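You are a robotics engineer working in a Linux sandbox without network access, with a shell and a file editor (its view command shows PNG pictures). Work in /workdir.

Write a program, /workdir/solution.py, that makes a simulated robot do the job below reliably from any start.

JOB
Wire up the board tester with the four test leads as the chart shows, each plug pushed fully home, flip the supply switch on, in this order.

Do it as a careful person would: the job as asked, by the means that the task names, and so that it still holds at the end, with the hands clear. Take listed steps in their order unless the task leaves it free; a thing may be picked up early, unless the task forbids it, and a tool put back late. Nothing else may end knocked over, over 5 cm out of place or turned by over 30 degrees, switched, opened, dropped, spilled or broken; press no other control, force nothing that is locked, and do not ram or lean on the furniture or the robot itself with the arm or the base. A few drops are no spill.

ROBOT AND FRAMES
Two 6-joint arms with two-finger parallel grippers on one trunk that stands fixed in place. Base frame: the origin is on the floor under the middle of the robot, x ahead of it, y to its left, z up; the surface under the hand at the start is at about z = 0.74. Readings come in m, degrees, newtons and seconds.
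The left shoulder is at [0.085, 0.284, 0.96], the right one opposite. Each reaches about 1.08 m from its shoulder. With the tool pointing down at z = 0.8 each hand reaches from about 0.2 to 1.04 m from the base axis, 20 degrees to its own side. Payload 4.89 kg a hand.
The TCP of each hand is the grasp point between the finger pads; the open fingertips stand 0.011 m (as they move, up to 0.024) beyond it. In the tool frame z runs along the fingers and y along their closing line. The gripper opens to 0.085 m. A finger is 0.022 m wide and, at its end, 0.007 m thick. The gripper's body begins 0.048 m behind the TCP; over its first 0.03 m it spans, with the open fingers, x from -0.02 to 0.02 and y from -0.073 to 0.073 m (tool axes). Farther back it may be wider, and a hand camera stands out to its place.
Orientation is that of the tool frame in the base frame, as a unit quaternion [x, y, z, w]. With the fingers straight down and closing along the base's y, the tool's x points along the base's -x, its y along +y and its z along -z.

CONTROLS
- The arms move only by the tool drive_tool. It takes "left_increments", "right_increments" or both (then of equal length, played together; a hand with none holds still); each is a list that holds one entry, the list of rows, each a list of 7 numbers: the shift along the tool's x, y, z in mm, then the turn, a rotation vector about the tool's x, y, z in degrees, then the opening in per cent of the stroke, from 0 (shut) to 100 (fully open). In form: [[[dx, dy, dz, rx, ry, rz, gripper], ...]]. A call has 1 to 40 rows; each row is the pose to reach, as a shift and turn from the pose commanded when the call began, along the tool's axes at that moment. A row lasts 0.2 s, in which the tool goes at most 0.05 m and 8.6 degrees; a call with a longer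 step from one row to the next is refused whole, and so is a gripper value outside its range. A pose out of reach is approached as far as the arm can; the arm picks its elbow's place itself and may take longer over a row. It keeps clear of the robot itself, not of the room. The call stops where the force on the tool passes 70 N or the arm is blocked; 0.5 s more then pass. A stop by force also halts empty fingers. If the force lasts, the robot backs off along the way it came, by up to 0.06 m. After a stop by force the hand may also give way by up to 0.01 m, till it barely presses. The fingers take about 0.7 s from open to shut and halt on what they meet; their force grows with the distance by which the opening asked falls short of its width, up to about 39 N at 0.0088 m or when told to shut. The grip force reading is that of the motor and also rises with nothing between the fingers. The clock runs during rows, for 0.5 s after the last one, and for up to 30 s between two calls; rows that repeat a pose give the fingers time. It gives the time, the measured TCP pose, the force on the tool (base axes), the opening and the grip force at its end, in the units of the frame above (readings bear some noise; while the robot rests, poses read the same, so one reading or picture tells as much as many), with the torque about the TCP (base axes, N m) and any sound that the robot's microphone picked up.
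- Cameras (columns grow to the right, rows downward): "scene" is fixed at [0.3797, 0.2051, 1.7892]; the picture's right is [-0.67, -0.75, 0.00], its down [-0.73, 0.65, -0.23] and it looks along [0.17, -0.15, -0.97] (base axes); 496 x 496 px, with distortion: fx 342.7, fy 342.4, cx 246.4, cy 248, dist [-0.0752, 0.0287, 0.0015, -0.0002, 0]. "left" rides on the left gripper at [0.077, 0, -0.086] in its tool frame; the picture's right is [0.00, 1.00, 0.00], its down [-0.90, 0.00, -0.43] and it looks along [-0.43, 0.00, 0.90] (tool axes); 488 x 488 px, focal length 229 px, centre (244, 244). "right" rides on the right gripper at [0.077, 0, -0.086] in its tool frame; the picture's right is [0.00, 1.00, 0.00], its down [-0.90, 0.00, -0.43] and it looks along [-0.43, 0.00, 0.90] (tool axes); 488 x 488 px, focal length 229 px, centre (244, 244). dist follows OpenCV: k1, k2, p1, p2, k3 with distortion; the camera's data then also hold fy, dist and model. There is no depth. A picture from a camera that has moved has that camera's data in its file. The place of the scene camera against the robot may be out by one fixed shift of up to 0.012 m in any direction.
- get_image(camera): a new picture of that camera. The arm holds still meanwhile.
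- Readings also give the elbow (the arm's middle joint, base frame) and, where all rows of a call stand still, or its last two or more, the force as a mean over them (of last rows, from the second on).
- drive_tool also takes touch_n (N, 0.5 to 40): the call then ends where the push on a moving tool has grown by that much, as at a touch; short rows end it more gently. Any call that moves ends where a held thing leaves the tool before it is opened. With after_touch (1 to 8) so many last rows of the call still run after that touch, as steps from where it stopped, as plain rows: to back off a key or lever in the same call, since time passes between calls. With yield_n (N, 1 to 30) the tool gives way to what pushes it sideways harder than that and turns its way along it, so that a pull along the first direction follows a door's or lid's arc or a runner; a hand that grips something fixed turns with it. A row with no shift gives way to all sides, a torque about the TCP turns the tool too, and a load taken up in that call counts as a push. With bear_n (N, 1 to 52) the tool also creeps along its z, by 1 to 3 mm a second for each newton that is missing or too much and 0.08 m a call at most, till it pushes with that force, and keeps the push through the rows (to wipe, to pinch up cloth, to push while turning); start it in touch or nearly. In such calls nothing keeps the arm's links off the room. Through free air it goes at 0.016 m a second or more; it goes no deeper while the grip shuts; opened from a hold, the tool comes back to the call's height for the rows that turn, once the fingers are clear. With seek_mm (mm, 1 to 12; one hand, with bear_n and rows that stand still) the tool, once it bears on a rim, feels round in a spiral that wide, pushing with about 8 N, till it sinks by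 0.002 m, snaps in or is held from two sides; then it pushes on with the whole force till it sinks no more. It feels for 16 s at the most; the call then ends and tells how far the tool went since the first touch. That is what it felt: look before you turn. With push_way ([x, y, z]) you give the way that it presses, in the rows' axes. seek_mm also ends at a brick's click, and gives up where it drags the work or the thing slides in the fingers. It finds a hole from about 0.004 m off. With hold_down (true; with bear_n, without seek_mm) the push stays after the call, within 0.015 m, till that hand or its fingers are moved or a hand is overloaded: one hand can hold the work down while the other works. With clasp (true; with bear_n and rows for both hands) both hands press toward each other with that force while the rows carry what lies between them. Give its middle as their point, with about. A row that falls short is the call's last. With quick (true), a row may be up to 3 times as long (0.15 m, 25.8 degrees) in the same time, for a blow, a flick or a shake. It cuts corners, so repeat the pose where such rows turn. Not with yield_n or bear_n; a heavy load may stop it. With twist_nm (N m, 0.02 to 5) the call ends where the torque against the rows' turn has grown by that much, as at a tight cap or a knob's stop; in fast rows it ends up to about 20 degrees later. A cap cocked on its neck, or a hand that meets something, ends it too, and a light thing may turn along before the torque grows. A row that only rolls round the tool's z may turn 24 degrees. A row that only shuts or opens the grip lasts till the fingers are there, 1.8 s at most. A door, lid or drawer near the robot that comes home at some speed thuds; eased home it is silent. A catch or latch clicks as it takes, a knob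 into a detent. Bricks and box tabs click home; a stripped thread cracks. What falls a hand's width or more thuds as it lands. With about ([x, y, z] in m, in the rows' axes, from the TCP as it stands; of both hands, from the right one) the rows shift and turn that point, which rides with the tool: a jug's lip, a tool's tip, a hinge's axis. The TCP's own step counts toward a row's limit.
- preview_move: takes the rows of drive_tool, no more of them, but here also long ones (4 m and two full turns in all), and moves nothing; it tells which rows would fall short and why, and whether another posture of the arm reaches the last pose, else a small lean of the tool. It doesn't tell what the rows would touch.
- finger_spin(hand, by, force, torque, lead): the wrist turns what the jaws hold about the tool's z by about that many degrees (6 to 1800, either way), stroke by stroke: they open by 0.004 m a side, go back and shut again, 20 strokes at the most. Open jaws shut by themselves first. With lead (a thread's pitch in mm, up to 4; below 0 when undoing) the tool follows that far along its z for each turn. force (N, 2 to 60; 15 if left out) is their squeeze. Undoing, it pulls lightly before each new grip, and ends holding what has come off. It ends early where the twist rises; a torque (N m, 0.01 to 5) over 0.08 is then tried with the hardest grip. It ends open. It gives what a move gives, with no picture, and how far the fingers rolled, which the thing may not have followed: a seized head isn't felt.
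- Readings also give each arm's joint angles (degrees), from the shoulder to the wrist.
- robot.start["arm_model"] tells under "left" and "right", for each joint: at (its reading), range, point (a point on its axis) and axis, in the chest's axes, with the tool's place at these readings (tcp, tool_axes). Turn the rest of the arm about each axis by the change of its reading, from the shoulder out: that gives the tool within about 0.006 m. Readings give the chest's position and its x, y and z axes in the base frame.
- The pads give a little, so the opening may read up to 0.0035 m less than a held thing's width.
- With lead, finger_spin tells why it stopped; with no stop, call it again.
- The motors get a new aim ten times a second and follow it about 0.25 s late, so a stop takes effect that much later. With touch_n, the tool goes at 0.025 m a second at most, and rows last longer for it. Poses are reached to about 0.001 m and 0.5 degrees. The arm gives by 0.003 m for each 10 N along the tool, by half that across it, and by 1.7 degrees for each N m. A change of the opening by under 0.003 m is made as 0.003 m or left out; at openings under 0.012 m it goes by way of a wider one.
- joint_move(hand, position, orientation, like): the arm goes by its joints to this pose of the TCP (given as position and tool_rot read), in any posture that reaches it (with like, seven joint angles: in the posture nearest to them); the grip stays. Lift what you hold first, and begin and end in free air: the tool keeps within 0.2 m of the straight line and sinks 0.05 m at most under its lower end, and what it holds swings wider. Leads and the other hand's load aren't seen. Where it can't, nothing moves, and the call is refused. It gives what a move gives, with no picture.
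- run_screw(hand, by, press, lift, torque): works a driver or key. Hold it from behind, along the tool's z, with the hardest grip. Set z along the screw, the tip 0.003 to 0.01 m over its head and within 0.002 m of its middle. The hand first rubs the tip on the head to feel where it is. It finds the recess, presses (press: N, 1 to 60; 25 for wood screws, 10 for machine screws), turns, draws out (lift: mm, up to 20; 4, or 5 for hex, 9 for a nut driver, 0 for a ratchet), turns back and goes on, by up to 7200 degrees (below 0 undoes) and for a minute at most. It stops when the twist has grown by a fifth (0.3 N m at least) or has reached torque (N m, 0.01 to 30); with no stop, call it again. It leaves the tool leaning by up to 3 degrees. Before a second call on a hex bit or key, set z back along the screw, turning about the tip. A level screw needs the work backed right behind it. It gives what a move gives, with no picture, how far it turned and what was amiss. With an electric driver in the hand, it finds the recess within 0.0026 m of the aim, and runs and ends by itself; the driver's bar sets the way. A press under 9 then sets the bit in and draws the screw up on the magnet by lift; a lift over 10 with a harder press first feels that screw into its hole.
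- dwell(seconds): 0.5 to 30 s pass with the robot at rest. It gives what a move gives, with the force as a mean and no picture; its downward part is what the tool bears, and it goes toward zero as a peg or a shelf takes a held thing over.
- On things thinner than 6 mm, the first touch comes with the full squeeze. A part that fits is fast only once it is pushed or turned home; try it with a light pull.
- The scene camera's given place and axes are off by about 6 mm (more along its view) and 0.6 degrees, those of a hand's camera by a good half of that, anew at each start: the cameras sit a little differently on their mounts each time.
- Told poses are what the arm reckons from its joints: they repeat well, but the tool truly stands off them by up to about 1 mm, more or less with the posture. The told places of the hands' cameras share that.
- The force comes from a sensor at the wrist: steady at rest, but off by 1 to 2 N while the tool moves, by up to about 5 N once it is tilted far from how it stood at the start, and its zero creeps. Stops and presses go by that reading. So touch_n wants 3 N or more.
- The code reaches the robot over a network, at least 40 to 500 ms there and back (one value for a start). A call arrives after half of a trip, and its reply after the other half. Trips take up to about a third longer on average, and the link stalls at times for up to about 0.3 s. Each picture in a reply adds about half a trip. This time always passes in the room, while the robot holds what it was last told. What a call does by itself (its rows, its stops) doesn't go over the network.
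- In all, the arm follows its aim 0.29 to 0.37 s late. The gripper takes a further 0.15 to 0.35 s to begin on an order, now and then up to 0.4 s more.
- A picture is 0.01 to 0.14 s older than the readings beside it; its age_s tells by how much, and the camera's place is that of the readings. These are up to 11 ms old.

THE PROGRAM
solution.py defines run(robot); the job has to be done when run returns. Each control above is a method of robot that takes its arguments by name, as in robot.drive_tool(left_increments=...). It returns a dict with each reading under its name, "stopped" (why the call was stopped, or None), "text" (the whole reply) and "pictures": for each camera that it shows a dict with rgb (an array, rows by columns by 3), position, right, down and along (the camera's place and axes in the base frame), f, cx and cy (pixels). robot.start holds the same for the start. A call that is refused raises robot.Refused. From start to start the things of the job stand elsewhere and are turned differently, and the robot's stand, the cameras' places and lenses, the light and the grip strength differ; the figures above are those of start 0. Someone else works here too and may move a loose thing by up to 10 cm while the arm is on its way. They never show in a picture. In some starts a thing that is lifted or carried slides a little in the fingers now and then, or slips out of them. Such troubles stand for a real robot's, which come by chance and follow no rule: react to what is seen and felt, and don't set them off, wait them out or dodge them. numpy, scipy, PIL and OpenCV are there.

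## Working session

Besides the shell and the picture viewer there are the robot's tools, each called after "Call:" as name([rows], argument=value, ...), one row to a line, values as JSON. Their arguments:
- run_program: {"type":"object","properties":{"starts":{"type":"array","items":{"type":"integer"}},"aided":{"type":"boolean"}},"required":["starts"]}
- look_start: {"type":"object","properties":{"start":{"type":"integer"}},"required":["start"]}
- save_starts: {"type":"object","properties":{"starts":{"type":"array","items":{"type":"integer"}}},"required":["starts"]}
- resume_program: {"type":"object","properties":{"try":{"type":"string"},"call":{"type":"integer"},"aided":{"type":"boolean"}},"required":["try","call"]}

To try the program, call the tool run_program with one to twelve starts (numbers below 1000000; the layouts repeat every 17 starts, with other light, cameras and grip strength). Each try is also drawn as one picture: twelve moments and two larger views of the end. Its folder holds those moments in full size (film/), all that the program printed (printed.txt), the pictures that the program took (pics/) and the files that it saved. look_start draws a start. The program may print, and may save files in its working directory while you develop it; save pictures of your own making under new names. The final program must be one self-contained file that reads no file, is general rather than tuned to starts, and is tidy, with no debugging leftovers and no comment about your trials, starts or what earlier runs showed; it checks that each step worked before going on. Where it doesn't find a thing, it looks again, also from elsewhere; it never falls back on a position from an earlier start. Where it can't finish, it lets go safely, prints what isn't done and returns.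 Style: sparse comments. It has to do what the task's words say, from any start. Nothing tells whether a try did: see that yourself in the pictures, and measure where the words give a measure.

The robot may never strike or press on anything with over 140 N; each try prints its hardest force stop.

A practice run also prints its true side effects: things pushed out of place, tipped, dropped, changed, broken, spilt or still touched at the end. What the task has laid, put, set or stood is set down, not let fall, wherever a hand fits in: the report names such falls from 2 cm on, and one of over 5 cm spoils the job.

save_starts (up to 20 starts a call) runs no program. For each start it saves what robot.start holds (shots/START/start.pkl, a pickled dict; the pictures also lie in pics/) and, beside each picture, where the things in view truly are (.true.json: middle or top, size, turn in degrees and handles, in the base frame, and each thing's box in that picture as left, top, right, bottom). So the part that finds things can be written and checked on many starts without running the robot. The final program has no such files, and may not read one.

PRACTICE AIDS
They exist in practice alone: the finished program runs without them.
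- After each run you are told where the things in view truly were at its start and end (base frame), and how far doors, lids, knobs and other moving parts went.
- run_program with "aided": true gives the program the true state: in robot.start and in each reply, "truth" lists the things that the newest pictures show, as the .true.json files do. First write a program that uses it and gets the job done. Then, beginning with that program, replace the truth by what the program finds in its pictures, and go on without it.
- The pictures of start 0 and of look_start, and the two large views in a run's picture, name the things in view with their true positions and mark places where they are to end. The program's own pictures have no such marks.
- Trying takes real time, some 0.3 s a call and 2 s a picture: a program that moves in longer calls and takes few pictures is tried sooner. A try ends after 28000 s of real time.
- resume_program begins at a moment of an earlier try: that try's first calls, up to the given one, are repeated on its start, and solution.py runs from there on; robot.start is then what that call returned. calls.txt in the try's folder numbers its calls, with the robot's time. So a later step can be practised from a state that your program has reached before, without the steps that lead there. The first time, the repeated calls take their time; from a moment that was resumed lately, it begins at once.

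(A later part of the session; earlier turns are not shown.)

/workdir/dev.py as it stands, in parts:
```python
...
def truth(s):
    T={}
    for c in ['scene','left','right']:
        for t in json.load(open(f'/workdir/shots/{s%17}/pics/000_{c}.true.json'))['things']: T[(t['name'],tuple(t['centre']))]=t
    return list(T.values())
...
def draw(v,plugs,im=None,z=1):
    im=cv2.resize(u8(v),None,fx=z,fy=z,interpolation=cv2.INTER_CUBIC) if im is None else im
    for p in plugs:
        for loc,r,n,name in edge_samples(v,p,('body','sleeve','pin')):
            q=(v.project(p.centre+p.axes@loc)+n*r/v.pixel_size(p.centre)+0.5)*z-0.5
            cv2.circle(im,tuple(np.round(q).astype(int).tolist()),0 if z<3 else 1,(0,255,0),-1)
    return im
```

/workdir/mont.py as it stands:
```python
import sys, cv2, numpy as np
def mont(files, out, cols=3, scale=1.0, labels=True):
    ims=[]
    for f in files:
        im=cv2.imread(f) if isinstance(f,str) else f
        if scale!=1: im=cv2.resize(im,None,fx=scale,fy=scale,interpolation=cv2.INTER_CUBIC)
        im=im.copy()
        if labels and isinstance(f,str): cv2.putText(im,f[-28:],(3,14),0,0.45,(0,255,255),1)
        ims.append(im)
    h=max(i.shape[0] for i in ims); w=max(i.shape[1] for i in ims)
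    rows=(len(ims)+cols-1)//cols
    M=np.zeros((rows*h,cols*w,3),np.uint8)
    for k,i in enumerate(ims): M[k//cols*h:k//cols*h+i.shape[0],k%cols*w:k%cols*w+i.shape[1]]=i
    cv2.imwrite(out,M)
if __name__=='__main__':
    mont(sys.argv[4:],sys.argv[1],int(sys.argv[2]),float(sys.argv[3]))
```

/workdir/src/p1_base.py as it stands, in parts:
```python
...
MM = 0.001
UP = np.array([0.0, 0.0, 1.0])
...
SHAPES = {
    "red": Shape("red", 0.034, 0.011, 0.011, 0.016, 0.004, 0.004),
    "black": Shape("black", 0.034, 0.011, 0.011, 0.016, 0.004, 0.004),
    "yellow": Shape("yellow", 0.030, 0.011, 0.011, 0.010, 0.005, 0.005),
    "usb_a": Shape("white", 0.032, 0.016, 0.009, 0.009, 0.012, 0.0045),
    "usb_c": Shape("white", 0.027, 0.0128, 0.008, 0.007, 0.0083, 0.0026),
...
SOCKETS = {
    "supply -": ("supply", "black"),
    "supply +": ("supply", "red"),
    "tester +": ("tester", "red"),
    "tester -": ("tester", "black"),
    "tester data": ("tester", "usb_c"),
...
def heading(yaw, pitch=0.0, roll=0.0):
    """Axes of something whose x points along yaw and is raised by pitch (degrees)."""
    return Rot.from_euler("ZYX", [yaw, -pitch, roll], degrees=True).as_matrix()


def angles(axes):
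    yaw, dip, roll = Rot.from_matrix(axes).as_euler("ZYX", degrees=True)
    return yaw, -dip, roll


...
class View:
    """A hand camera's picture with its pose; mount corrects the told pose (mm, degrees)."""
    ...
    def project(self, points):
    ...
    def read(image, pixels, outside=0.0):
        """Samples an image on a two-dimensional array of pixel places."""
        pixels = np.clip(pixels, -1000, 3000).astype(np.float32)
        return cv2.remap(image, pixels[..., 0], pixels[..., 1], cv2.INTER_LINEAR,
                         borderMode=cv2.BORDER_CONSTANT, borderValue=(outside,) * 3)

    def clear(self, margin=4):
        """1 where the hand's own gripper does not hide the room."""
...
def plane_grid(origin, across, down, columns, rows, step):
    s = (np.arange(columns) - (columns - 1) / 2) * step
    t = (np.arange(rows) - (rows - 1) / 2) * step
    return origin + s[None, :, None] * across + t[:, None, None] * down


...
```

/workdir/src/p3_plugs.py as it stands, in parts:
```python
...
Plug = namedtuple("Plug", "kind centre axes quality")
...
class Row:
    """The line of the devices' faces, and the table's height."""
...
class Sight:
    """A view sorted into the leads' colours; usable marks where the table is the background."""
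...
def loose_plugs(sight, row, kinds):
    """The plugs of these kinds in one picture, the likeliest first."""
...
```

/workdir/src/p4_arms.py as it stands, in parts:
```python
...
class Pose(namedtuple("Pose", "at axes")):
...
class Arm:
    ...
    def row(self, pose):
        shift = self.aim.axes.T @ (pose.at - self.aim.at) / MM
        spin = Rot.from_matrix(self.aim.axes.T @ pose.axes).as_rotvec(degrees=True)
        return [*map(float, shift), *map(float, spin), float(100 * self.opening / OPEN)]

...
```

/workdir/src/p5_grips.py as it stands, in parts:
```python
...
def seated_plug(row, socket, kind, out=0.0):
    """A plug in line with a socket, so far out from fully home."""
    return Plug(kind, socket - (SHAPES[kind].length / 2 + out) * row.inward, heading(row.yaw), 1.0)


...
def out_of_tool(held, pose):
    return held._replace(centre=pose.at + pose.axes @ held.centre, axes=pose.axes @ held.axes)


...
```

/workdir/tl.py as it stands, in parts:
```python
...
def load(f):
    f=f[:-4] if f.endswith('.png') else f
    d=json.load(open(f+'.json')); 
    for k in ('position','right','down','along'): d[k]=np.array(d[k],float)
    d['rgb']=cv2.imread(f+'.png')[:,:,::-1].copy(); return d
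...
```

```bash
cd /workdir; ls runs/006_start0 | head -8; cut -c1-190 runs/006_start0/log.txt
```

```text
calls.txt
film
film.png
log.txt
pics
printed.txt
solution.py
view001.pkl
  16.6 measure 49 0.11 [-1.9  0.1  2.8  0.1 -0.3  0.2] [ 1.6 -3.5  1.6  0.   0.1  0.2] -0.03
  16.6 measure 50 0.11 [-2.   0.1  2.8  0.1 -0.3  0.2] [ 1.6 -3.5  1.6  0.   0.1  0.2] -0.03
  16.6 sockets [716.0, 280.2, 773.8] [716.0, 232.3, 773.9] [715.9, 115.6, 774.1] [715.9, 67.7, 774.0] [716.0, -7.4, 773.9] [716.0, -137.0, 774.0] [715.7, -213.4, 774.3] [715.7, -345.7, 774.5
  27.9 plug tester + left red [0.678 0.089 0.746] 37 q 1.0
  30.3   view 13 plug [678.   89.  745.6] [36.6 -0.1  0. ] q 0.98 grip cost 0.11 in tool [-8.3 -0.  19.7] lean 4 open 21 
  37.1   down True 0.3 xy [-0.3  0.1]
  39.9   shut 0.0109 38.6 [0.7 0.1 1. ]
  39.9   held [-0.8  0.2 -0. ] [ 0. -0. -0.] 0.8 in tool [-7.5  0.2 21. ]
  45.2   held [0.5 0.5 0. ] [ 0.   0.1 -0. ] 0.67 in tool [-8.   0.7 21. ]
  45.2   held [-0.6  0.6 -0.5] [ 0.   4.5 -0. ] 1.0 in tool [-6.9  0.8 21.4]
  45.2   socket seen [ 0.   0.2 -0.4] 0.95
  47.3   front    [-4.5 -0.1  0.3] [-0.2  0.5 -0.2] [-0.2 -0.2  0.4] 0.0109 
  51.2   probe    [ 7.9 -0.2  0.7] [-0.1  0.3 -0.1] [-1.8  0.3  0.2] 0.0109 
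  54.1   press 16 [12.4  0.   0.3] [-0.1  0.  -0. ] [ 3.3  0.  -0.9] 0.0109 
  57.2     heard: snap
  57.2     off aim left [-4.3 -1.  -2. ] [-22.3   3.4   5.7]
  57.2   press 28 [14.7 -0.3 -0.4] [ 0.  -0.8  0.2] [-22.3   3.4   5.7] 0.0109 
  58.5   HOME     [14.7 -0.3 -0.3] [-0.1 -0.5 -0. ] [-9.1 -1.6 -1.3] 0.0109 
  61.6 plug supply + left red [0.618 0.169 0.745] 37 q 1.0
  62.9     off aim left [3.  1.  2.1] [-0.1 -0.4  0. ]
  67.3   view 17 plug [617.  169.8 745.6] [17.8 -0.   0.1] q 1.0 grip cost 0.0 in tool [-4.   0.  18.7] lean 0 open 21 
  74.0   down True -0.2 xy [0.2 0. ]
  76.8   shut 0.0109 38.7 [0.  0.1 0.9]
  76.8   held [0.1 0.7 0. ] [ 0.  0. -0.] 0.95 in tool [-3.9  0.7 19.9]
  81.3   held [-0.9  0.1 -0. ] [ 0. -0. -0.] 0.85 in tool [-2.9  0.9 20. ]
  81.3   socket seen [ 0.   0.3 -0.8] 0.97
  83.4   front    [-5.   0.  -0.1] [-0.3 -0.3 -0.2] [-0.1 -0.3  0.1] 0.0109 
  87.9   probe    [10.1 -0.1 -0.3] [-0.2 -0.5 -0.1] [ 1.1  0.2 -0.4] 0.0109 
  91.2     heard: snap
  91.2   press 16 [15.  -0.  -0.5] [-0.1 -0.7 -0. ] [-1.5 -0.1  0.2] 0.0109 
  91.2   HOME     [15.  -0.  -0.5] [-0.1 -0.7 -0. ] [-1.5 -0.1  0.2] 0.0109 
  92.7 plug supply - left black [0.612 0.358 0.745] -25 q 0.89
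 108.4     off aim left [ 1.5  2.3 -0. ] [-0.1  0.  -0.2]
 108.4   view 22 plug [612.3 359.3 745.5] [-25.4  -0.    1.1] q 0.9 grip cost 0.0 in tool [-4.  -0.  18.6] lean 0 open 21 
 115.8   down True 0.2 xy [0.5 0.2]
 118.6   shut 0.0109 39.2 [ 0.1 -0.2  0.2]
 118.6   held [-1.1  0.7 -0. ] [0.1 0.  0. ] 0.84 in tool [-3.   0.7 19.6]
 123.2   held [0.5 0.2 0. ] [-0.  0. -0.] 1.0 in tool [-3.5  0.9 19.6]
 123.2   socket seen [ 0.   0.4 -0.3] 0.94
 125.3   front    [-5.4 -0.3  0.6] [-0.3  0.2 -0.1] [-0.5 -0.4 -0.1] 0.0109 
 129.7   probe    [ 9.7 -0.  -0.2] [-0.1 -0.1 -0. ] [ 0.5  0.1 -0.7] 0.0109 
 133.3     heard: snap
 133.3   press 16 [15.2 -0.  -0.2] [ 0.  -0.5 -0.2] [-1.2  0.7  0.5] 0.0109 
 133.3   HOME     [15.2 -0.  -0.2] [ 0.  -0.5 -0.2] [-1.2  0.7  0.5] 0.0109 
 139.6     off aim left [-2.6  0.1 -3.1] [0.2 0.  0.2]
 139.6 plug tester data right usb_c [0.634 0.01  0.744] -40 q 1.0
 143.7   view 25 plug [633.9   8.8 744.1] [-39.  -0.   0.] q 1.0 grip cost 0.0 in tool [-3.5 -0.  20.2] lean 0 open 23 
 150.5   down True -0.2 xy [ 0.9 -0. ]
 153.1   shut 0.0128 38.7 [ 0.  -0.3  0.6]
 153.1   held [ 0.1 -0.2  0. ] [ 0.  0. -0.] 0.56 in tool [-4.  -0.2 21. ]
 157.7   held [0.3 0.1 0. ] [-0.  0.  0.] 0.59 in tool [-4.3 -0.1 21. ]
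 157.7   held [3.6 0.1 0.9] [ 0.   0.3 -0. ] 0.68 in tool [-7.6 -0.1 20.1]
 157.7   socket seen [-0.  -0.9  0.5] 0.97
 159.8   front    [-5.7  0.  -0.1] [0.  0.2 0.3] [-0.1  0.1 -0.1] 0.0133 
 163.4   probe    [4.3 0.2 0.6] [0.  0.1 0.3] [-0.2  0.5 -0.1] 0.0128 
 166.2   press 16 [6.1 0.6 0.6] [ 0.  -0.2  0.2] [-2.6 -0.9 -0.3] 0.0128 
 168.8     off aim right [-4.6  0.3 -1.3] [-22.7  -2.6   5.5]
 168.8   press 28 [6.3 0.5 0.5] [ 0.1 -1.1  0. ] [-22.7  -2.6   5.5] 0.0128 
 171.7     heard: snap
 171.7     off aim right [-1.9  0.2 -1.3] [-37.1  -5.1   7.4]
 171.7   press 40 [11.6  0.3 -0.9] [ 0.1 -2.1 -0.2] [-37.1  -5.1   7.4] 0.0128 
 173.0     off aim right [ 2.9 -0.1  0. ] [-19.6   0.1   0.3]
 173.0   HOME     [11.6  0.3 -0.9] [ 0.1 -2.1  0. ] [-19.6   0.1   0.3] 0.0128 
 177.7     off aim right [ 3.1 -1.2  2.6] [ 0.2  0.4 -0.5]
 181.8     off aim right [-2.   1.2 -1.8] [0.4 0.3 0.2]
 181.8 plug tester - left black [0.569 0.269 0.745] -26 q 0.87
 186.9   view 29 plug [569.5 265.9 745.5] [-6.9 -0.1  0.5] q 0.96 grip cost 0.0 in tool [-4.   0.  18.5] lean 0 open 21 
 193.4   down True 0.0 xy [-0.1  0. ]
 196.1   shut 0.0112 38.7 [0.1 0.2 0.5]
 196.1   held [-1.   0.7 -0. ] [-0.2  0.  -0. ] 1.0 in tool [-3.2  0.7 19.7]
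 202.3   held [0.1 0.3 0. ] [-0.1  0.  -0. ] 1.0 in tool [-3.3  1.  19.7]
 202.3   socket seen [ 0.   0.2 -0.4] 0.92
 204.4   front    [-5.4 -1.  -0.3] [-0.4 -0.1  0.2] [-0.1  0.  -0.1] 0.0109 
 208.1   probe    [ 6.8  0.  -0.3] [-0.2 -0.1  0.5] [ 3.6  0.  -0.6] 0.0109 
 212.0     heard: snap
 212.0     off aim left [-3.6 -0.8 -0.5] [-12.2   3.4   2.6]
 212.0   press 16 [15.2 -0.1 -0.2] [ 0.1 -0.5  0.3] [-12.2   3.4   2.6] 0.0109 
 213.3   HOME     [15.2 -0.1 -0.2] [ 0.  -0.8  0.3] [-6.9  0.6 -0.4] 0.0109 
 218.1     off aim left [2.7 0.1 0.3] [ 0.  -0.4 -0.2]
 222.0 plug reader data right usb_a [ 0.605 -0.079  0.745] -26 q 0.9
 225.7   view 32 plug [604.5 -77.9 744.5] [-25.5  -0.2  -0.1] q 1.0 grip cost 0.0 in tool [-5.  -0.  19.3] lean 0 open 26 
 232.0   down True 0.0 xy [-0.5 -0.3]
 234.6   shut 0.016 38.5 [-0.2 -0.2  0. ]
 234.6   held [ 0.6 -0.1  0. ] [ 0.   0.1 -0. ] 0.9 in tool [-5.8 -0.1 20.1]
 239.0   held [0.1 0.2 0. ] [ 0.  0. -0.] 0.75 in tool [-5.9  0.1 20.1]
 239.0   socket seen [-0.  -0.3  0.6] 0.97
 241.0   front    [-4.9 -0.2 -0.5] [-0.1  0.2  0.1] [-0.3  0.2  0.1] 0.016 
 244.3   probe    [ 4.5  0.3 -0.2] [-0.1  0.   0.1] [ 0.7  0.5 -1.1] 0.016 
 247.2     heard: snap
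 247.2     off aim right [-2.7 -0.4 -1. ] [-15.2   0.3   3.3]
 247.2   press 16 [ 9.2 -0.1 -0.2] [ 0.  -0.5  0.1] [-15.2   0.3   3.3] 0.016 
 248.6   HOME     [ 9.1 -0.1 -0.1] [ 0.  -0.4  0.1] [-6.4  1.3 -1.2] 0.016 
 251.8 plug reader 12 V right yellow [ 0.511 -0.187  0.746] -6 q 0.98
 253.3     off aim right [ 2.5 -0.5  0.6] [ 0.1  0.3 -0.3]
 255.8   view 35 plug [ 513.8 -186.7  745.5] [-5.3 -0.   0. ] q 1.0 grip cost 0.0 in tool [-4.  -0.  18.6] lean 0 open 21 
 262.3   down True -0.0 xy [-0.3  0.6]
 264.9   shut 0.0109 38.6 [0.4 0.2 0.4]
 264.9   held [0. 0. 0.] [ 0. -0.  0.] 0.0 in tool [-4.7 -0.  19.4]
 269.9   held [0. 0. 0.] [ 0. -0.  0.] 0.0 in tool [-4.7 -0.  19.4]
 269.9   held [0. 0. 0.] [ 0. -0.  0.] 0.0 in tool [-4.7 -0.  19.4]
 269.9   socket seen [0.  0.1 0.4] 0.98
 272.0   front    [-5.5  0.2  0.5] [-0.1 -0.  -0.2] [-0.3 -0.1 -0.3] 0.0109 
 275.6   probe    [ 4.9  0.2 -0.2] [-0.1  0.1 -0.2] [-0.5  0.1 -0.5] 0.0109 
 278.3   press 16 [ 7.2  0.  -0.3] [-0.1 -0.1 -0.2] [-1.4  0.1 -0.7] 0.0109 
 281.2     heard: snap
 281.2     off aim right [-2.6  0.1 -0.8] [-16.5  -0.7   2.9]
 281.2   press 28 [12.1  0.1 -0.3] [-0.1 -0.7  0.1] [-16.5  -0.7   2.9] 0.0109 
 282.5   HOME     [12.2  0.1 -0.4] [-0.1 -1.  -0.2] [-8.2 -0.6 -0.9] 0.0109 
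 285.8 plug block 12 V right yellow [ 0.503 -0.287  0.746] -6 q 1.0
 287.3     off aim right [2.6 0.2 1.5] [-0.3  0.1 -0.9]
 292.7   view 39 plug [ 509.2 -302.5  745.5] [-46.7  -0.    0. ] q 0.94 grip cost 0.35 in tool [-12.   -0.   18.6] lean 0 open 21 
 299.2   down True -0.1 xy [-0.7 -0.3]
 301.9   shut 0.0109 38.7 [ 0.3 -0.1  0. ]
 301.9   held [0. 0. 0.] [ 0. -0.  0.] 0.0 in tool [-12.2  -0.   19.5]
 307.1   held [0. 0. 0.] [ 0. -0.  0.] 0.0 in tool [-12.2   0.   19.5]
 307.1   held [0. 0. 0.] [ 0. -0.  0.] 0.0 in tool [-12.2   0.   19.5]
 307.1   socket seen [0.  0.7 0.5] 0.98
 309.1   front    [-5.4 -0.3  0.4] [-0.2  0.3 -0.2] [-0.3  0.1  0.1] 0.0112 
 312.6   probe    [ 4.5  0.1 -0.2] [-0.1  0.1 -0.1] [ 0.6  0.3 -0.7] 0.0109 
 315.2   press 16 [ 6.6 -0.1 -0.1] [ 0.  -0.5 -0.1] [ 0.7  0.9 -0.3] 0.0109 
 318.3     heard: snap
 318.3     off aim right [-2.9  0.2 -1.2] [-18.3   0.    3.4]
 318.3   press 28 [11.4  0.1 -0.3] [ 0.  -0.6  0. ] [-18.3   0.    3.4] 0.0109 
 319.6   HOME     [11.4  0.1 -0.3] [ 0.  -0.7 -0.2] [-10.6   1.5  -0.4] 0.0109 
 324.3     off aim right [ 3.2 -0.1  1.3] [ 0.4  0.1 -0.2]
 327.4     off aim right [-1.5  1.7 -0.3] [ 1.   0.2 -0.2]
 330.9   knob blobs [[49, 144, 22, 16, 310]]
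 330.9 knob [0.7861 0.2979 0.817 ]
 333.5     off aim left [ 1.1  1.6 -0.4] [ 0.4 -0.6  0. ]
 339.9   beside [ 0.3 -0.3 -3.3]
 346.5     heard: click
 346.5   pushed True [  0.2 -17.   -2.8] [0.8 2.9 0.4]
 349.9   knob blobs [[50, 129, 21, 17, 314]]
 349.9   knob moved [  0.3 -14.1   0. ]
 353.8     off aim left [ 0.8  2.6 -0.6] [ 0.5 -0.5  0.1]
 353.8 end {'heard': 9, 'snap': 8, 'click': 1}
```

```bash
cd /workdir; grep -v "held\|socket seen" runs/006_start13/log.txt | cut -c1-170 | awk 'NR>2' | tail -n 90 | head -60
```

```text
 215.6     heard: snap
 215.6   HOME     [ 6.9 -0.2  0.2] [ 0.  -0.2  0.3] [-0.4  0.   0.4] 0.016 
 217.0 plug tester data right usb_c [ 0.739 -0.007  0.744] -25 q 0.97
 222.9   view 41 plug [748.2  -4.6 744.1] [ 9.3 -0.   0.1] q 1.0 grip cost 0.0 in tool [-3.8  0.  21.6] lean 8 open 23 
 229.2   down True 0.1 xy [-0.1  0.2]
 231.7   shut 0.0127 35.4 [-0.1  0.1  0.5]
 236.8   front    [-5.1 -0.9 -0.6] [ 0.  -0.1  0. ] [-0.8 -0.1  0.6] 0.0127 
 239.4   probe    [1. 0. 0.] [ 0.  -0.1  0. ] [-1.  -0.2 -0.1] 0.0127 
 256.8     off aim right [ 2.6 -2.9  0.7] [-3.2 13.7 -3.9]
 256.8   seek     [ 3.2 -0.  -0.4] [ 0.9 -0.2  0.9] [-3.2 13.7 -3.9] 0.0131 
 258.9   press 16 [ 3.2 -0.2 -0.5] [ 0.8 -1.1  0.8] [-1.2  0.2  0.4] 0.0131 
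 262.0     heard: snap
 262.0     off aim right [-3.3  1.1 -1.6] [-24.8  -3.1   5.9]
 262.0   press 28 [ 6.9  0.2 -0.6] [ 0.6 -2.2  0.4] [-24.8  -3.1   5.9] 0.0127 
 263.1   HOME     [ 6.9  0.1 -0.5] [ 0.5 -2.2  0.7] [-9.9  1.3 -1.3] 0.0127 
 266.0 plug block 12 V right yellow [ 0.782 -0.312  0.746] 32 q 1.0
 267.2     off aim right [ 3.  -1.7  1.9] [ 0.  -0.3  0.2]
 270.1   view 44 plug [ 783.4 -310.1  745.6] [31.8 -0.   0. ] q 0.82 grip cost 1.12 in tool [-2.  -0.  18.2] lean 0 open 21 high
 275.2   down False 4.7 xy [-0.9  0.6]
 276.8   shut 0.0108 35.8 [-0.3 -0.4  1. ]
 282.8   front    [-6.1  0.3 -0.3] [-0.1  0.  -0.1] [ 0.  -0.5  0.2] 0.0108 
 286.2   probe    [ 3.8 -0.  -1.2] [-0.1 -0.5 -0.1] [-0.3 -0.5  0.4] 0.0108 
 288.7   press 16 [ 6.1 -0.2 -1. ] [-0.2 -0.5  0.2] [-1.2 -0.7  0.1] 0.0108 
 291.8     heard: snap
 291.8     off aim right [-2.6  0.6 -0.9] [-22.2  -2.8   3.4]
 291.8   press 28 [11.2 -0.1 -1. ] [-0.1 -0.9 -0.2] [-22.2  -2.8   3.4] 0.0108 
 293.0   HOME     [11.2 -0.1 -0.9] [ 0.  -0.9 -0.1] [-10.7  -1.   -0.7] 0.0108 
 295.9 plug reader 12 V right yellow [ 0.729 -0.226  0.746] 32 q 1.0
 297.0     off aim right [ 2.3 -0.   1.7] [-0.2 -0.4 -0.2]
 299.3   view 47 plug [ 731.7 -224.6  745.6] [30.2 -0.  -0. ] q 0.81 grip cost 0.09 in tool [-2.  -0.  18.2] lean 0 open 21 
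 305.6   down True 0.0 xy [ 0.3 -0.3]
 308.0   shut 0.0108 35.9 [ 0.1 -0.3  0.4]
 313.8   front    [-4.9  0.2  0.2] [ 0.1  0.1 -0.2] [-0.5 -0.8  0.1] 0.0108 
 317.4   probe    [ 6.4 -0.1 -0.1] [ 0.  -0.1 -0.2] [-0.4 -0.6  0.1] 0.0108 
 319.7   press 16 [ 8.5 -0.2 -0. ] [-0.1 -0.4 -0.3] [-0.5 -0.7  0.2] 0.0108 
 322.3     off aim right [-4.   0.7 -1.4] [-23.3  -4.1   5.5]
 322.3   press 28 [ 9.6 -0.  -0.2] [-0.2 -1.1 -0.3] [-23.3  -4.1   5.5] 0.0108 
 325.0     heard: snap
 325.0   press 40 [14.2  0.1 -0.8] [ 0.  -2.  -0.3] [-40.8  -5.1   7.5] 0.0108 
 326.1     off aim right [2.3 0.  0.4] [-14.5  -0.8  -1. ]
 326.1   HOME     [14.3  0.  -0.8] [ 0.  -2.  -0.2] [-14.5  -0.8  -1. ] 0.0108 
 334.3     off aim right [-0.1 -1.3 -2.3] [ 0.4 -0.2  0.3]
 338.4     off aim left [-0.2 -2.  -0.7] [-0.7 -0.1  0.7]
 340.8 plug tester - left black [0.722 0.234 0.746] 8 q 0.69
 342.5   not there
 345.4 plug tester - left black [0.722 0.234 0.745] 8 q 0.77
 348.3   not there
 353.4 plug tester - left black [0.721 0.234 0.746] 7 q 0.69
 355.1   not there
 360.2 plug tester - left black [0.721 0.234 0.746] 7 q 0.69
 362.0   not there
 367.1 plug tester - left black [0.721 0.234 0.746] 7 q 0.7
 368.8   not there
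 371.6 plug tester - left black [0.722 0.234 0.746] 8 q 0.72
 374.3   not there
 379.5 plug tester - left black [0.722 0.234 0.746] 7 q 0.7
 381.2   not there
 386.3 plug tester - left black [0.722 0.234 0.746] 7 q 0.69
 388.1   not there
 390.8 plug tester - left black [0.722 0.234 0.746] 8 q 0.76
```

```bash
cd /workdir; cat >> dev.py <<'E'
def log(*a): pass
def pview(run,n):
    r=pickle.load(open(f'/workdir/runs/{run}/view{n:03d}.pkl','rb'))
    v=View(r['picture'],r['hand'],r['tcp'],r['tool'],r['opening'],r['mount']); v.rec=r; v.name=f'{run}/{n}'
    if r['sockets']:
        v.row=Row(r['sockets']); v.row.table=r['table']
        v.seated=[seated_plug(v.row,r['sockets'][k],SOCKETS[k][1]) for k in r['filled']]
    v.held=Plug(*r['held']) if r['held'] else None
    return v
def nviews(run): return len(glob.glob(f'/workdir/runs/{run}/view*.pkl'))
def tile(ims,cols,out):
    h=max(i.shape[0] for i in ims); w=max(i.shape[1] for i in ims)
    ims=[cv2.copyMakeBorder(i if i.ndim==3 else cv2.cvtColor(i,cv2.COLOR_GRAY2BGR),0,h-i.shape[0],0,w-i.shape[1],0) for i in ims]
    ims+=[np.zeros_like(ims[0])]*(-len(ims)%cols)
    cv2.imwrite(out,np.vstack([np.hstack(ims[i:i+cols]) for i in range(0,len(ims),cols)]))
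def label(im,t):
    im=np.ascontiguousarray(im); cv2.putText(im,str(t),(3,14),0,0.45,(0,0,0),3); cv2.putText(im,str(t),(3,14),0,0.45,(0,255,255),1); return im
def g8(m): return (np.clip(m,0,1)*255).astype(np.uint8)
def crop(im,p,r,z=1):
    p=np.round(p).astype(int); im=cv2.copyMakeBorder(im,300,300,300,300,0)[p[1]+300-r:p[1]+300+r,p[0]+300-r:p[0]+300+r]
    return cv2.resize(im,None,fx=z,fy=z,interpolation=cv2.INTER_CUBIC)
E
grep -B14 -A1 FAILED runs/006_start7/log.txt | cut -c1-180 | grep -v "off aim"; echo ======; grep -B14 -A1 FAILED runs/006_start13/log.txt | cut -c1-180| grep -v "off aim"; grep -n "plug \(sup\|tes\|rea\|blo\)" runs/006_start13/log.txt | head -14 | cut -c1-100
cat > v/a.py <<'E'
import sys; sys.path.insert(0,'/workdir')
from dev import *
ims=[]
for n in range(50,62):
    v=pview('006_start13',n); s=Sight(v,v.row,v.seated); F=loose_plugs(s,v.row,['black'])
    print(n,v.tcp.round(3),[(p.centre.round(3),round(angles(p.axes)[0]),round(p.quality,2)) for p in F])
    if abs(v.tcp[2]-0.835)<0.003 and len(ims)<3:
        p=v.project(np.array([0.722,0.234,0.745]))
        ims+=[crop(draw(v,F),p,80,2),crop(g8(s.maps['black']),p,80,2),crop(g8(s.stuff),p,80,2)]
tile(ims,3,'v/a.png')
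E
python3 v/a.py
```

```text
 125.9     heard: snap
 125.9   press 16 [9.1 0.3 0.6] [-0.2 -0.3 -0. ] [-8.9 -1.2  1.2] 0.0128 
 127.1   HOME     [9.  0.5 0.5] [-0.2  0.   0.1] [-1.2 -1.  -0.5] 0.0128 
 128.7 plug reader data right usb_a [ 0.778 -0.118  0.744] 26 q 1.0
 131.8   view 22 plug [ 777.7 -117.8  744.1] [25.9  0.1 -0. ] q 1.0 grip cost 0.0 in tool [-5.  -0.  19.8] lean 0 open 26 
 138.2   down True 0.0 xy [-0.2 -0.6]
 140.8   shut 0.016 37.7 [-0.3 -0.1 -0.7]
 140.8   held [ 0.3 -0.5 -0. ] [ 0. -0. -0.] 0.95 in tool [-5.3 -0.5 21.1]
 146.0   held [0.1 0.2 0. ] [ 0.  0. -0.] 0.68 in tool [-5.3 -0.3 21.1]
 146.0   held [-2.9  0.1  1.6] [ 0.   8.9 -0. ] 0.92 in tool [-2.4 -0.4 19.5]
 146.0   socket seen [0.  0.  0.4] 0.98
 148.3   front    [-4.8  0.3 -0.7] [ 0.2 -0.   0.2] [-1.2 -0.2 -0.1] 0.016 
 150.3   probe    [-2.5  0.5 -0.1] [0.2 0.1 0.2] [-1.9  0.2 -1.1] 0.016 
 162.5   seek     [ 1.  -0.   3.9] [-0.3 -0.7  0.2] [-1.9  0.  -1.7] 0.016  it sank and bears again, or is held from two sides; the commanded pose is now the measured one
 162.5   FAILED reader data 0.016
--
 315.9   press 28 [10.5  0.1 -0.5] [-0.1 -0.4  0.3] [-19.2   1.3   1.1] 0.0108 
 317.2   HOME     [10.6  0.  -0.5] [-0.3 -0.1  0.2] [-8.   0.2 -1. ] 0.0108 
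 320.3 plug reader data right usb_a [ 0.693 -0.189  0.744] -11 q 0.92
 324.0   view 37 plug [ 691.1 -189.5  744.2] [-11.    0.2   0. ] q 1.0 grip cost 0.0 in tool [-5.  -0.  19.8] lean 0 open 26 
 330.1   down True -0.2 xy [0.5 0.1]
 332.8   shut 0.016 38.0 [-0.3  0.4 -0.2]
 332.8   held [ 0.5 -0.4  0. ] [ 0.  0. -0.] 0.75 in tool [-5.8 -0.4 20.9]
 336.6   held [0.4 0.4 0. ] [-0.  0. -0.] 0.73 in tool [-6.2 -0.  20.9]
 336.6   socket seen [-0.  -0.   0.4] 0.98
 338.5   front    [-5.5  0.9  0.3] [0.3 0.1 0.2] [-0.8  0.6 -0.5] 0.016 
 340.9   probe    [0.2 0.9 1.2] [0.3 0.2 0.3] [-0.1  0.2 -0.8] 0.016 
 342.7   seek     [6.9 0.7 0.9] [0.3 0.1 0.2] [-0.9 -0.3 -0.6] 0.0  the held thing left the tool; the commanded pose is now the measured one
 342.7   FAILED reader data 0.0
 344.4 plug reader data right usb_a [ 0.798 -0.187  0.775] 0 q 0.73
======
 131.5   HOME     [15.9  0.3 -0.9] [ 0.  -0.6  0.2] [-7.3  0.2 -0.7] 0.0108 
 139.5 plug tester data right usb_c [0.726 0.03  0.744] -23 q 1.0
 143.7   view 34 plug [725.9  30.  744.1] [-23.8  -0.    0. ] q 1.0 grip cost 0.0 in tool [-3.8  0.  22.1] lean 8 open 23 
 150.1   down True -0.6 xy [ 0.2 -0.5]
 152.3   shut 0.0131 35.8 [0.3 0.1 0.9]
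 152.3   held [0.4 0.2 0. ] [-0.   0.1 -0. ] 0.87 in tool [-4.2  0.2 23.3]
 156.2   held [0.3 0.  0. ] [-0.  0.  0.] 0.67 in tool [-4.5  0.2 23.4]
 156.2   held [-3.7 -0.   1.8] [-0.  10.4  0. ] 0.88 in tool [-0.8  0.1 21.1]
 156.2   socket seen [-0.  -0.  -0.1] 0.98
 158.1   front    [-5.5  0.4  0.3] [ 0.   0.2 -0.1] [-0.3 -0.3  0.4] 0.0131 
 160.2   probe    [-2.5  0.2  0.7] [ 0.  -0.1 -0.1] [-0.6 -0.7  0.1] 0.0127 
 175.1   seek     [-0.   0.3  4.9] [ 0.2 -0.9  0.4] [-1.4 -0.5  0.1] 0.0127  it sank and bears again, or is held from two sides; the commanded pose is now the measured one
 175.1   FAILED tester data 0.0127
 183.3 plug reader data right usb_a [ 0.684 -0.061  0.745] -24 q 1.0
4:  49.5 plug supply + left red [0.791 0.2   0.746] 2 q 0.97
17:  78.0 plug tester + left red [0.794 0.1   0.745] 2 q 0.93
29: 104.5 plug supply - left black [0.707 0.332 0.745] 8 q 0.88
43: 139.5 plug tester data right usb_c [0.726 0.03  0.744] -23 q 1.0
56: 183.3 plug reader data right usb_a [ 0.684 -0.061  0.745] -24 q 1.0
68: 217.0 plug tester data right usb_c [ 0.739 -0.007  0.744] -25 q 0.97
84: 266.0 plug block 12 V right yellow [ 0.782 -0.312  0.746] 32 q 1.0
100: 295.9 plug reader 12 V right yellow [ 0.729 -0.226  0.746] 32 q 1.0
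120: 340.8 plug tester - left black [0.722 0.234 0.746] 8 q 0.69
122: 345.4 plug tester - left black [0.722 0.234 0.745] 8 q 0.77
124: 353.4 plug tester - left black [0.721 0.234 0.746] 7 q 0.69
126: 360.2 plug tester - left black [0.721 0.234 0.746] 7 q 0.69
128: 367.1 plug tester - left black [0.721 0.234 0.746] 7 q 0.7
130: 371.6 plug tester - left black [0.722 0.234 0.746] 8 q 0.72
50 [0.763 0.018 0.89 ] []
51 [0.763 0.16  0.891] [(array([0.722, 0.234, 0.746]), 8, 0.69)]
52 [0.721 0.234 0.834] [(array([0.721, 0.234, 0.746]), 9, 0.54)]
53 [0.763 0.02  0.89 ] [(array([0.722, 0.234, 0.745]), 8, 0.77)]
54 [0.72  0.234 0.834] [(array([0.724, 0.234, 0.746]), 9, 0.52)]
55 [0.763 0.02  0.89 ] []
56 [0.763 0.16  0.89 ] [(array([0.721, 0.234, 0.746]), 7, 0.69)]
57 [0.72  0.234 0.835] [(array([0.721, 0.234, 0.746]), 9, 0.54)]
58 [0.763 0.02  0.89 ] []
59 [0.763 0.16  0.89 ] [(array([0.721, 0.234, 0.746]), 7, 0.69)]
60 [0.72  0.234 0.834] [(array([0.721, 0.234, 0.746]), 9, 0.52)]
61 [0.763 0.02  0.89 ] []
```

View /workdir/v/a.png

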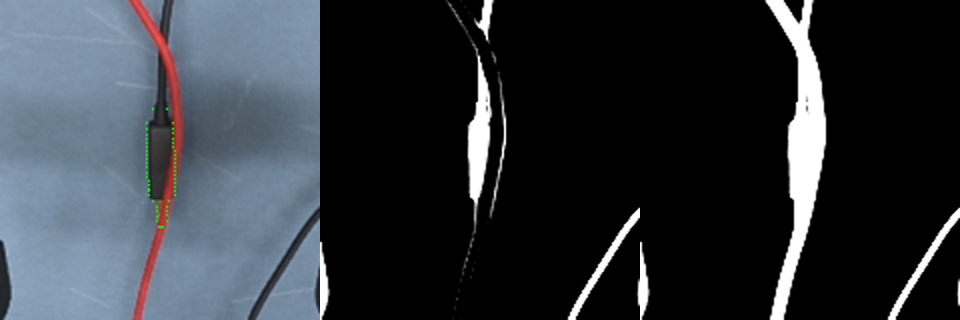

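```bash
cd /workdir; grep -A22 "342.7   FAILED" runs/006_start7/log.txt | cut -c1-150 | grep -v "off aim\|held\|socket seen"; cat > t_held.py <<'E'
from dev import *
import sys
np.set_printoptions(linewidth=200,suppress=True,precision=1)
def heldviews(run):
    out=[]
    for n in range(1,nviews(run)+1):
        r=pickle.load(open(f'runs/{run}/view{n:03d}.pkl','rb'))
        if r['held']: out.append(n)
    return out
def true_held(v):
    T=[t for t in v.rec['truth'] or [] if 'plug' in t['name']]
    g=out_of_tool(v.held,Pose(v.tcp,v.tool)); sh=SHAPES[g.kind]
    t=min(T,key=lambda t:np.linalg.norm(np.array(t['centre'])-g.centre))
    c=np.array(t['centre'])-heading(t['yaw']+90)[:,0]*(sh.pin-0.008)/2
    return v.tool.T@(c-v.tcp)*1000,t.get('tilt'),t.get('foot_top_z')
if __name__=='__main__':
  for run in sys.argv[1:]:
    for n in heldviews(run):
        v=pview(run,n); c,tilt,ft=true_held(v)
        print(run[4:],n,v.held.kind,'told',v.held.centre*1000,'true',c,tilt,end=' | ' if v.tcp[2]<0.78 else '\n')
E
python3 t_held.py 006_start0 006_start3 006_start7 006_start13 | sed 's/| start[0-9]* /| /' | cut -c1-190
```

```text
 342.7   FAILED reader data 0.0
 344.4 plug reader data right usb_a [ 0.798 -0.187  0.775] 0 q 0.73
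 349.3   view 41 plug [ 787.2 -196.2  744.2] [-8.5  0.1 -0.1] q 1.0 grip cost 0.0 in tool [-5.   0.  19.6] lean 0 open 26 
 355.5   down True 0.2 xy [-0.8  0.2]
 358.0   shut 0.016 37.3 [-0.1  0.3 -0.1]
 364.5   front    [-4.9  0.2 -0.1] [-0.1  0.   0.1] [-0.8 -0.3 -0.6] 0.016 
 367.5   probe    [ 2.4  0.2 -0.6] [-0.1  0.   0.1] [-0.4  0.3 -0.1] 0.016 
 385.0   seek     [ 4.2  0.5 -1.1] [-0.4  0.1 -1. ] [-12.1  -8.5   9.4] 0.016 
 388.2     heard: snap
 388.2   press 16 [ 9.4  0.3 -2.1] [-0.1 -0.9 -1.1] [-4.5 -1.1  2.1] 0.016 
 389.4   HOME     [ 9.3  0.2 -2.1] [-0.1 -0.8 -1.1] [-0.7 -0.1 -0.8] 0.016 
 400.2   knob blobs [[49, 144, 22, 16, 311]]
 400.2 knob [0.8864 0.2475 0.8166]
 408.6   beside [ 0.8  0.6 -3.1]
 415.6     heard: click
 415.6   pushed True [  0.6 -16.8  -3.2] [-0.7  2.8 -0.5]
 418.8   knob blobs [[49, 129, 22, 17, 325]]
start0 14 red told [-8.3 -0.  21.1] true [-7.9 -0.2 20.9] 90 | 15 red told [-7.5  0.2 21. ] true [-8.3  0.5 21.7] 92
start0 18 red told [-3.7 -0.  19.9] true [-3.9 -0.2 19.3] 90 | 19 red told [-3.9  0.7 19.9] true [-3.4  0.2 19.8] 90
start0 23 black told [-4.1  0.  19.6] true [-4.4 -0.2 19.3] 90 | 24 black told [-3.   0.7 19.6] true [-4.3  0.6 19.9] 90
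start0 26 usb_c told [-3.9  0.  21.1] true [-3.6 -0.3 20.9] 89 | 27 usb_c told [-4.  -0.2 21. ] true [-3.6  0.4 20.5] 90
start0 30 black told [-4.3  0.  19.7] true [-3.9 -0.2 19.3] 90 | 31 black told [-3.2  0.7 19.7] true [-4.2 -0.3 19.9] 90
start0 33 usb_a told [-5.2 -0.  20.1] true [-5.1 -0.2 19.7] 90 | 34 usb_a told [-5.8 -0.1 20.1] true [-6.2  0.1 19.9] 90
start0 36 yellow told [-4.7  0.  19.4] true [-2.9 -0.1 18.9] 90 | 37 yellow told [-4.7  0.  19.4] true [-2.4  0.3 19.8] 90
start0 40 yellow told [-12.2  -0.   19.5] true [-10.7  -0.3  18.9] 90 | 41 yellow told [-12.2  -0.   19.5] true [-10.4  -0.2  19.8] 90
start3 14 red told [-6.6  0.  21.9] true [-7.4  0.2 21.1] 90 | 15 red told [-5.9 -0.1 21.8] true [-7.3  0.9 21.3] 90
start3 17 red told [-4.3 -0.  19.8] true [-4.5  1.2 18.8] 90 | 18 red told [-4.2  0.1 19.8] true [-4.3  0.7 18.7] 90
start3 20 black told [-4.4 -0.  19.5] true [-4.8  0.4 18.8] 90 | 21 black told [-4.1 -0.  19.5] true [-4.3  0.7 18.9] 90
start3 26 black told [-3.7 -0.  20. ] true [-3.7  0.7 18.8] 90 | 27 black told [-4.  -0.5 20. ] true [-3.8  0.3 19.1] 90
start3 29 usb_c told [-3.7  0.  21. ] true [-3.1 -0.3 20.5] 90 | 30 usb_c told [-3.7  0.  21. ] true [-3.5 -0.5 20.6] 90
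start3 32 usb_a told [-5.6 -0.  20.6] true [-5.9 -0.6 19.7] 90 | 33 usb_a told [-5.6  0.1 20.6] true [-6.4 -0.2 20.5] 89
start3 35 yellow told [-3.5  0.  22.2] true [ 0.5 -0.3 21.2] 90 | 36 yellow told [-3.5  0.  22.2] true [ 0.8 -0.1 21.2] 91
start3 38 yellow told [-7.6 -0.  19.8] true [-7.5 -0.4 18.9] 90 | 39 yellow told [-7.6 -0.  19.8] true [-7.3 -0.6 18.7] 90
start7 14 red told [-4.4 -0.  19.4] true [-4.8  0.1 19. ] 90 | 15 red told [-4.5 -0.3 19.4] true [-5.   0.9 19.1] 90
start7 17 black told [-3.5 -0.  20.1] true [-2.9  0.7 19.1] 90 | 18 black told [-3.6  0.3 20.1] true [-2.7  0.2 19.2] 90
start7 20 usb_c told [-3.8 -0.  21.2] true [-2.7  0.2 21.2] 90 | 21 usb_c told [-3.2 -0.4 21.2] true [-3.1  0.8 21. ] 90
start7 23 usb_a told [-4.9 -0.  21.1] true [-5.1 -0.  20.2] 90 | 24 usb_a told [-5.3 -0.5 21.1] true [-4.6 -0.  20.1] 90
start7 26 black told [-3.9  0.  20. ] true [-3.8  0.  18.9] 90 | 27 black told [-4.3  0.3 20. ] true [-4.2  0.6 20.2] 92
start7 29 red told [-3.5  0.  19.9] true [-3.7  0.3 18.9] 90 | 30 red told [-3.5  0.2 19.9] true [-3.5 -0.1 20. ] 90
start7 32 yellow told [-10.5  -0.   19.9] true [-9.4  0.8 19.4] 90 | 33 yellow told [-10.5  -0.   19.9] true [-9.   0.3 19.2] 90
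start7 35 yellow told [-7.5  0.  20.3] true [-7.   0.3 19.4] 90 | 36 yellow told [-7.5  0.  20.3] true [-5.9  0.6 20.1] 90
start7 38 usb_a told [-5.3 -0.  20.9] true [-5.6  0.5 19.9] 90 | 39 usb_a told [-5.8 -0.4 20.9] true [-5.7 -0.2 19.6] 90
start7 42 usb_a told [-4.7 -0.  20.5] true [-4.9 -0.4 19.9] 90 | 43 usb_a told [-5.3 -0.2 20.5] true [-5.2  0.3 20.4] 90
start13 26 red told [-3.8 -0.  19.4] true [-5.1  0.4 19.3] 90 | 27 red told [-3.2  0.  19.4] true [-4.7  0.4 19.6] 90
start13 29 red told [-3.8  0.  19.8] true [-4.8 -0.3 19.5] 90 | 30 red told [-3.3  0.2 19.8] true [-4.2  0.6 19.7] 90
start13 32 black told [-3.5  0.  20.5] true [-3.8 -0.  19.9] 90 | 33 black told [-3.6  0.2 20.5] true [-4.2  0.6 20.4] 90
start13 35 usb_c told [-3.7 -0.  23.3] true [-4.4 -0.1 22.8] 90 | 36 usb_c told [-4.2  0.2 23.3] true [-4.2 -0.1 22.3] 90
start13 38 usb_a told [-4.9  0.  19.8] true [-5.8 -0.2 19.5] 90 | 39 usb_a told [-5.3 -0.1 19.8] true [-5.8 -0.3 20.1] 90
start13 42 usb_c told [-3.9  0.  22.6] true [-4.1 -0.2 22.8] 90 | 43 usb_c told [-3.6  0.2 22.6] true [-3.5  0.2 22.4] 90
start13 45 yellow told [-2.4 -0.  23. ] true [-0.3 -0.2 22.6] 90 | 46 yellow told [-0.3  0.5 23.1] true [-0.4 -0.4 23.3] 90
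start13 48 yellow told [-2.   0.  19.2] true [ 1.2 -0.2 18.8] 90 | 49 yellow told [-2.   0.  19.2] true [ 0.5 -0.1 19.1] 90
```

```bash
cd /workdir; cat > v/a.py <<'E'
import sys; sys.path.insert(0,'/workdir')
from t_held import *
ims=[]
for run in ['006_start0','006_start7']:
    seen=Counter()
    for n in heldviews(run):
        v=pview(run,n); k=v.held.kind; seen[k]+=1
        if seen[k]>2 or (run!='006_start0' and k in('red','yellow')): continue
        g=out_of_tool(v.held,Pose(v.tcp,v.tool)); s=Sight(v,v.row); p=v.project(g.centre)
        a=crop(u8(v),p,50,3)[:,70:-70]; m=crop(g8(s.maps[SHAPES[k].colour]*(0.5+0.5*v.clear(1))),p,50,3)[:,70:-70]
        ims.append(label(np.hstack([a,cv2.cvtColor(m,cv2.COLOR_GRAY2BGR)]),f'{n} {k}'))
tile(ims,4,'v/a.png')
E
python3 v/a.py
```

```text
(no output)
```

View /workdir/v/a.png

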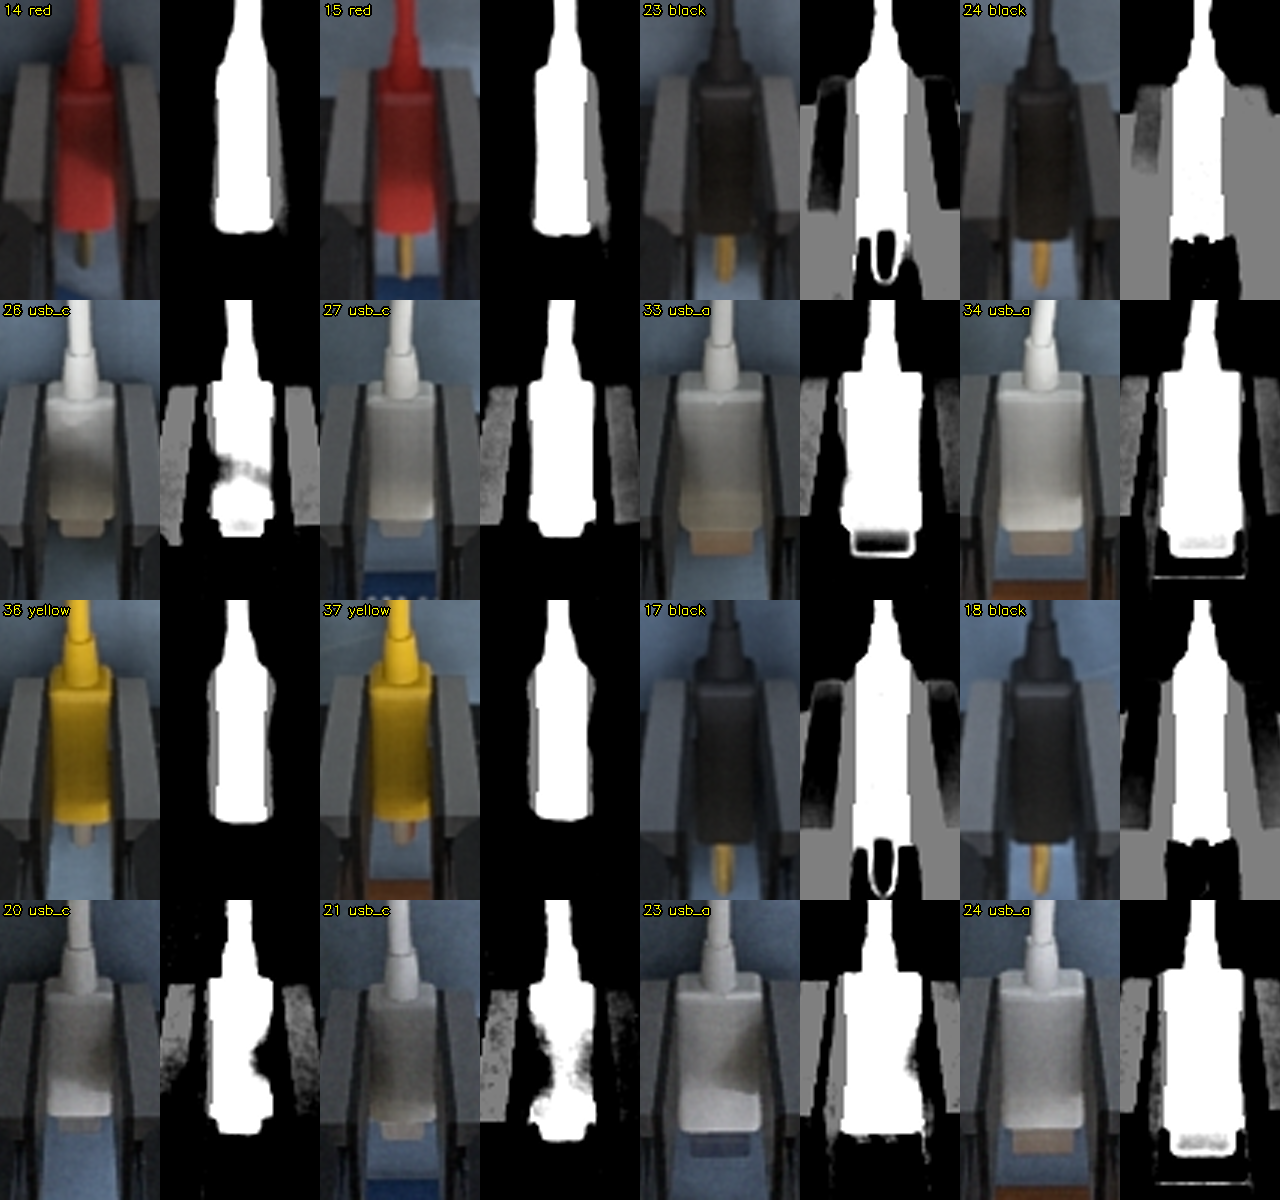

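```bash
cd /workdir; grep -m3 -o "stopped in row[^\"]*" runs/006_start0/calls.txt | head -3; grep -m2 "stopped in row" runs/003_start0/printed.txt | cut -c100-500; head -c 600 runs/006_start0/calls.txt; cat > v/a.py <<'E'
import sys; sys.path.insert(0,'/workdir')
from t_held import *
print({(t['name'],tuple(t['size'])) for s in range(17) for t in truth(s) if 'plug' in t['name']})
ims=[]
for run,n in [('006_start0',19),('006_start0',37),('006_start3',39),('006_start0',34),('006_start0',27)]:
    v=pview(run,n); g=out_of_tool(v.held,Pose(v.tcp,v.tool)); sh=SHAPES[g.kind]
    for z in (sh.height/2,0):
        grid=plane_grid(g.centre+z*UP,g.axes[:,1],g.axes[:,0],100,720,0.125*MM)
        im=np.clip(v.read(v.rgb,v.project(grid))*1.4,0,255).astype(np.uint8)[:,:,::-1].copy()
        for k in range(-45,46):
            y=int(round(359.5+k*8)); cv2.line(im,(0,y),(12 if k%5==0 else 5,y),(0,255,0),1)
            if k%5==0: cv2.putText(im,str(k),(13,y+4),0,0.35,(0,255,255),1)
        ims.append(label(im,g.kind+(' top' if z else ' ax')))
tile(ims,10,'v/a.png')
E
python3 v/a.py
```

```text
n row 1 (left hand): the force on the tool changed by as much as was asked; the commanded pose now lies on the row's line, as far along as the tool got ["stopped in row 1 (left hand): the force on the tool changed by as much as was asked; the commanded pose now lies on the row's line, as far along as the tool got"]
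 in row 1 (left hand): the force on the tool changed by as much as was asked; the commanded pose now lies on the row's line, as far along as the tool got ["stopped in row 1 (left hand): the force on the tool changed by as much as was asked; the commanded pose now lies on the row's line, as far along as the tool got"]
1 2.2 s drive_tool
2 2.5 s get_image
3 2.8 s get_image
4 5.8 s drive_tool
5 6.0 s get_image
6 6.3 s get_image
7 8.6 s drive_tool
8 8.8 s get_image
9 9.1 s get_image
10 11.7 s drive_tool
11 11.9 s get_image
12 12.2 s get_image
13 14.2 s drive_tool
14 14.4 s get_image
15 14.7 s get_image
16 16.6 s drive_tool
17 16.7 s get_image
18 17.1 s get_image
19 27.9 s drive_tool
20 30.3 s drive_tool
21 30.6 s get_image
22 33.1 s drive_tool
23 37.1 s drive_tool
24 38.2 s drive_tool
25 39.9 s drive_tool
26 40.1 s get_image
27 45.2 s drive_tool
28 45.4 s get_image
29 47.3 s drive_tool
30 51.2 s drive_tool
31 {('red test plug', (0.011, 0.011, 0.058)), ('black test plug', (0.011, 0.011, 0.058)), ('yellow test plug', (0.011, 0.011, 0.048)), ('white test plug', (0.013, 0.008, 0.042)), ('white test plug', (0.016, 0.009, 0.049))}
```

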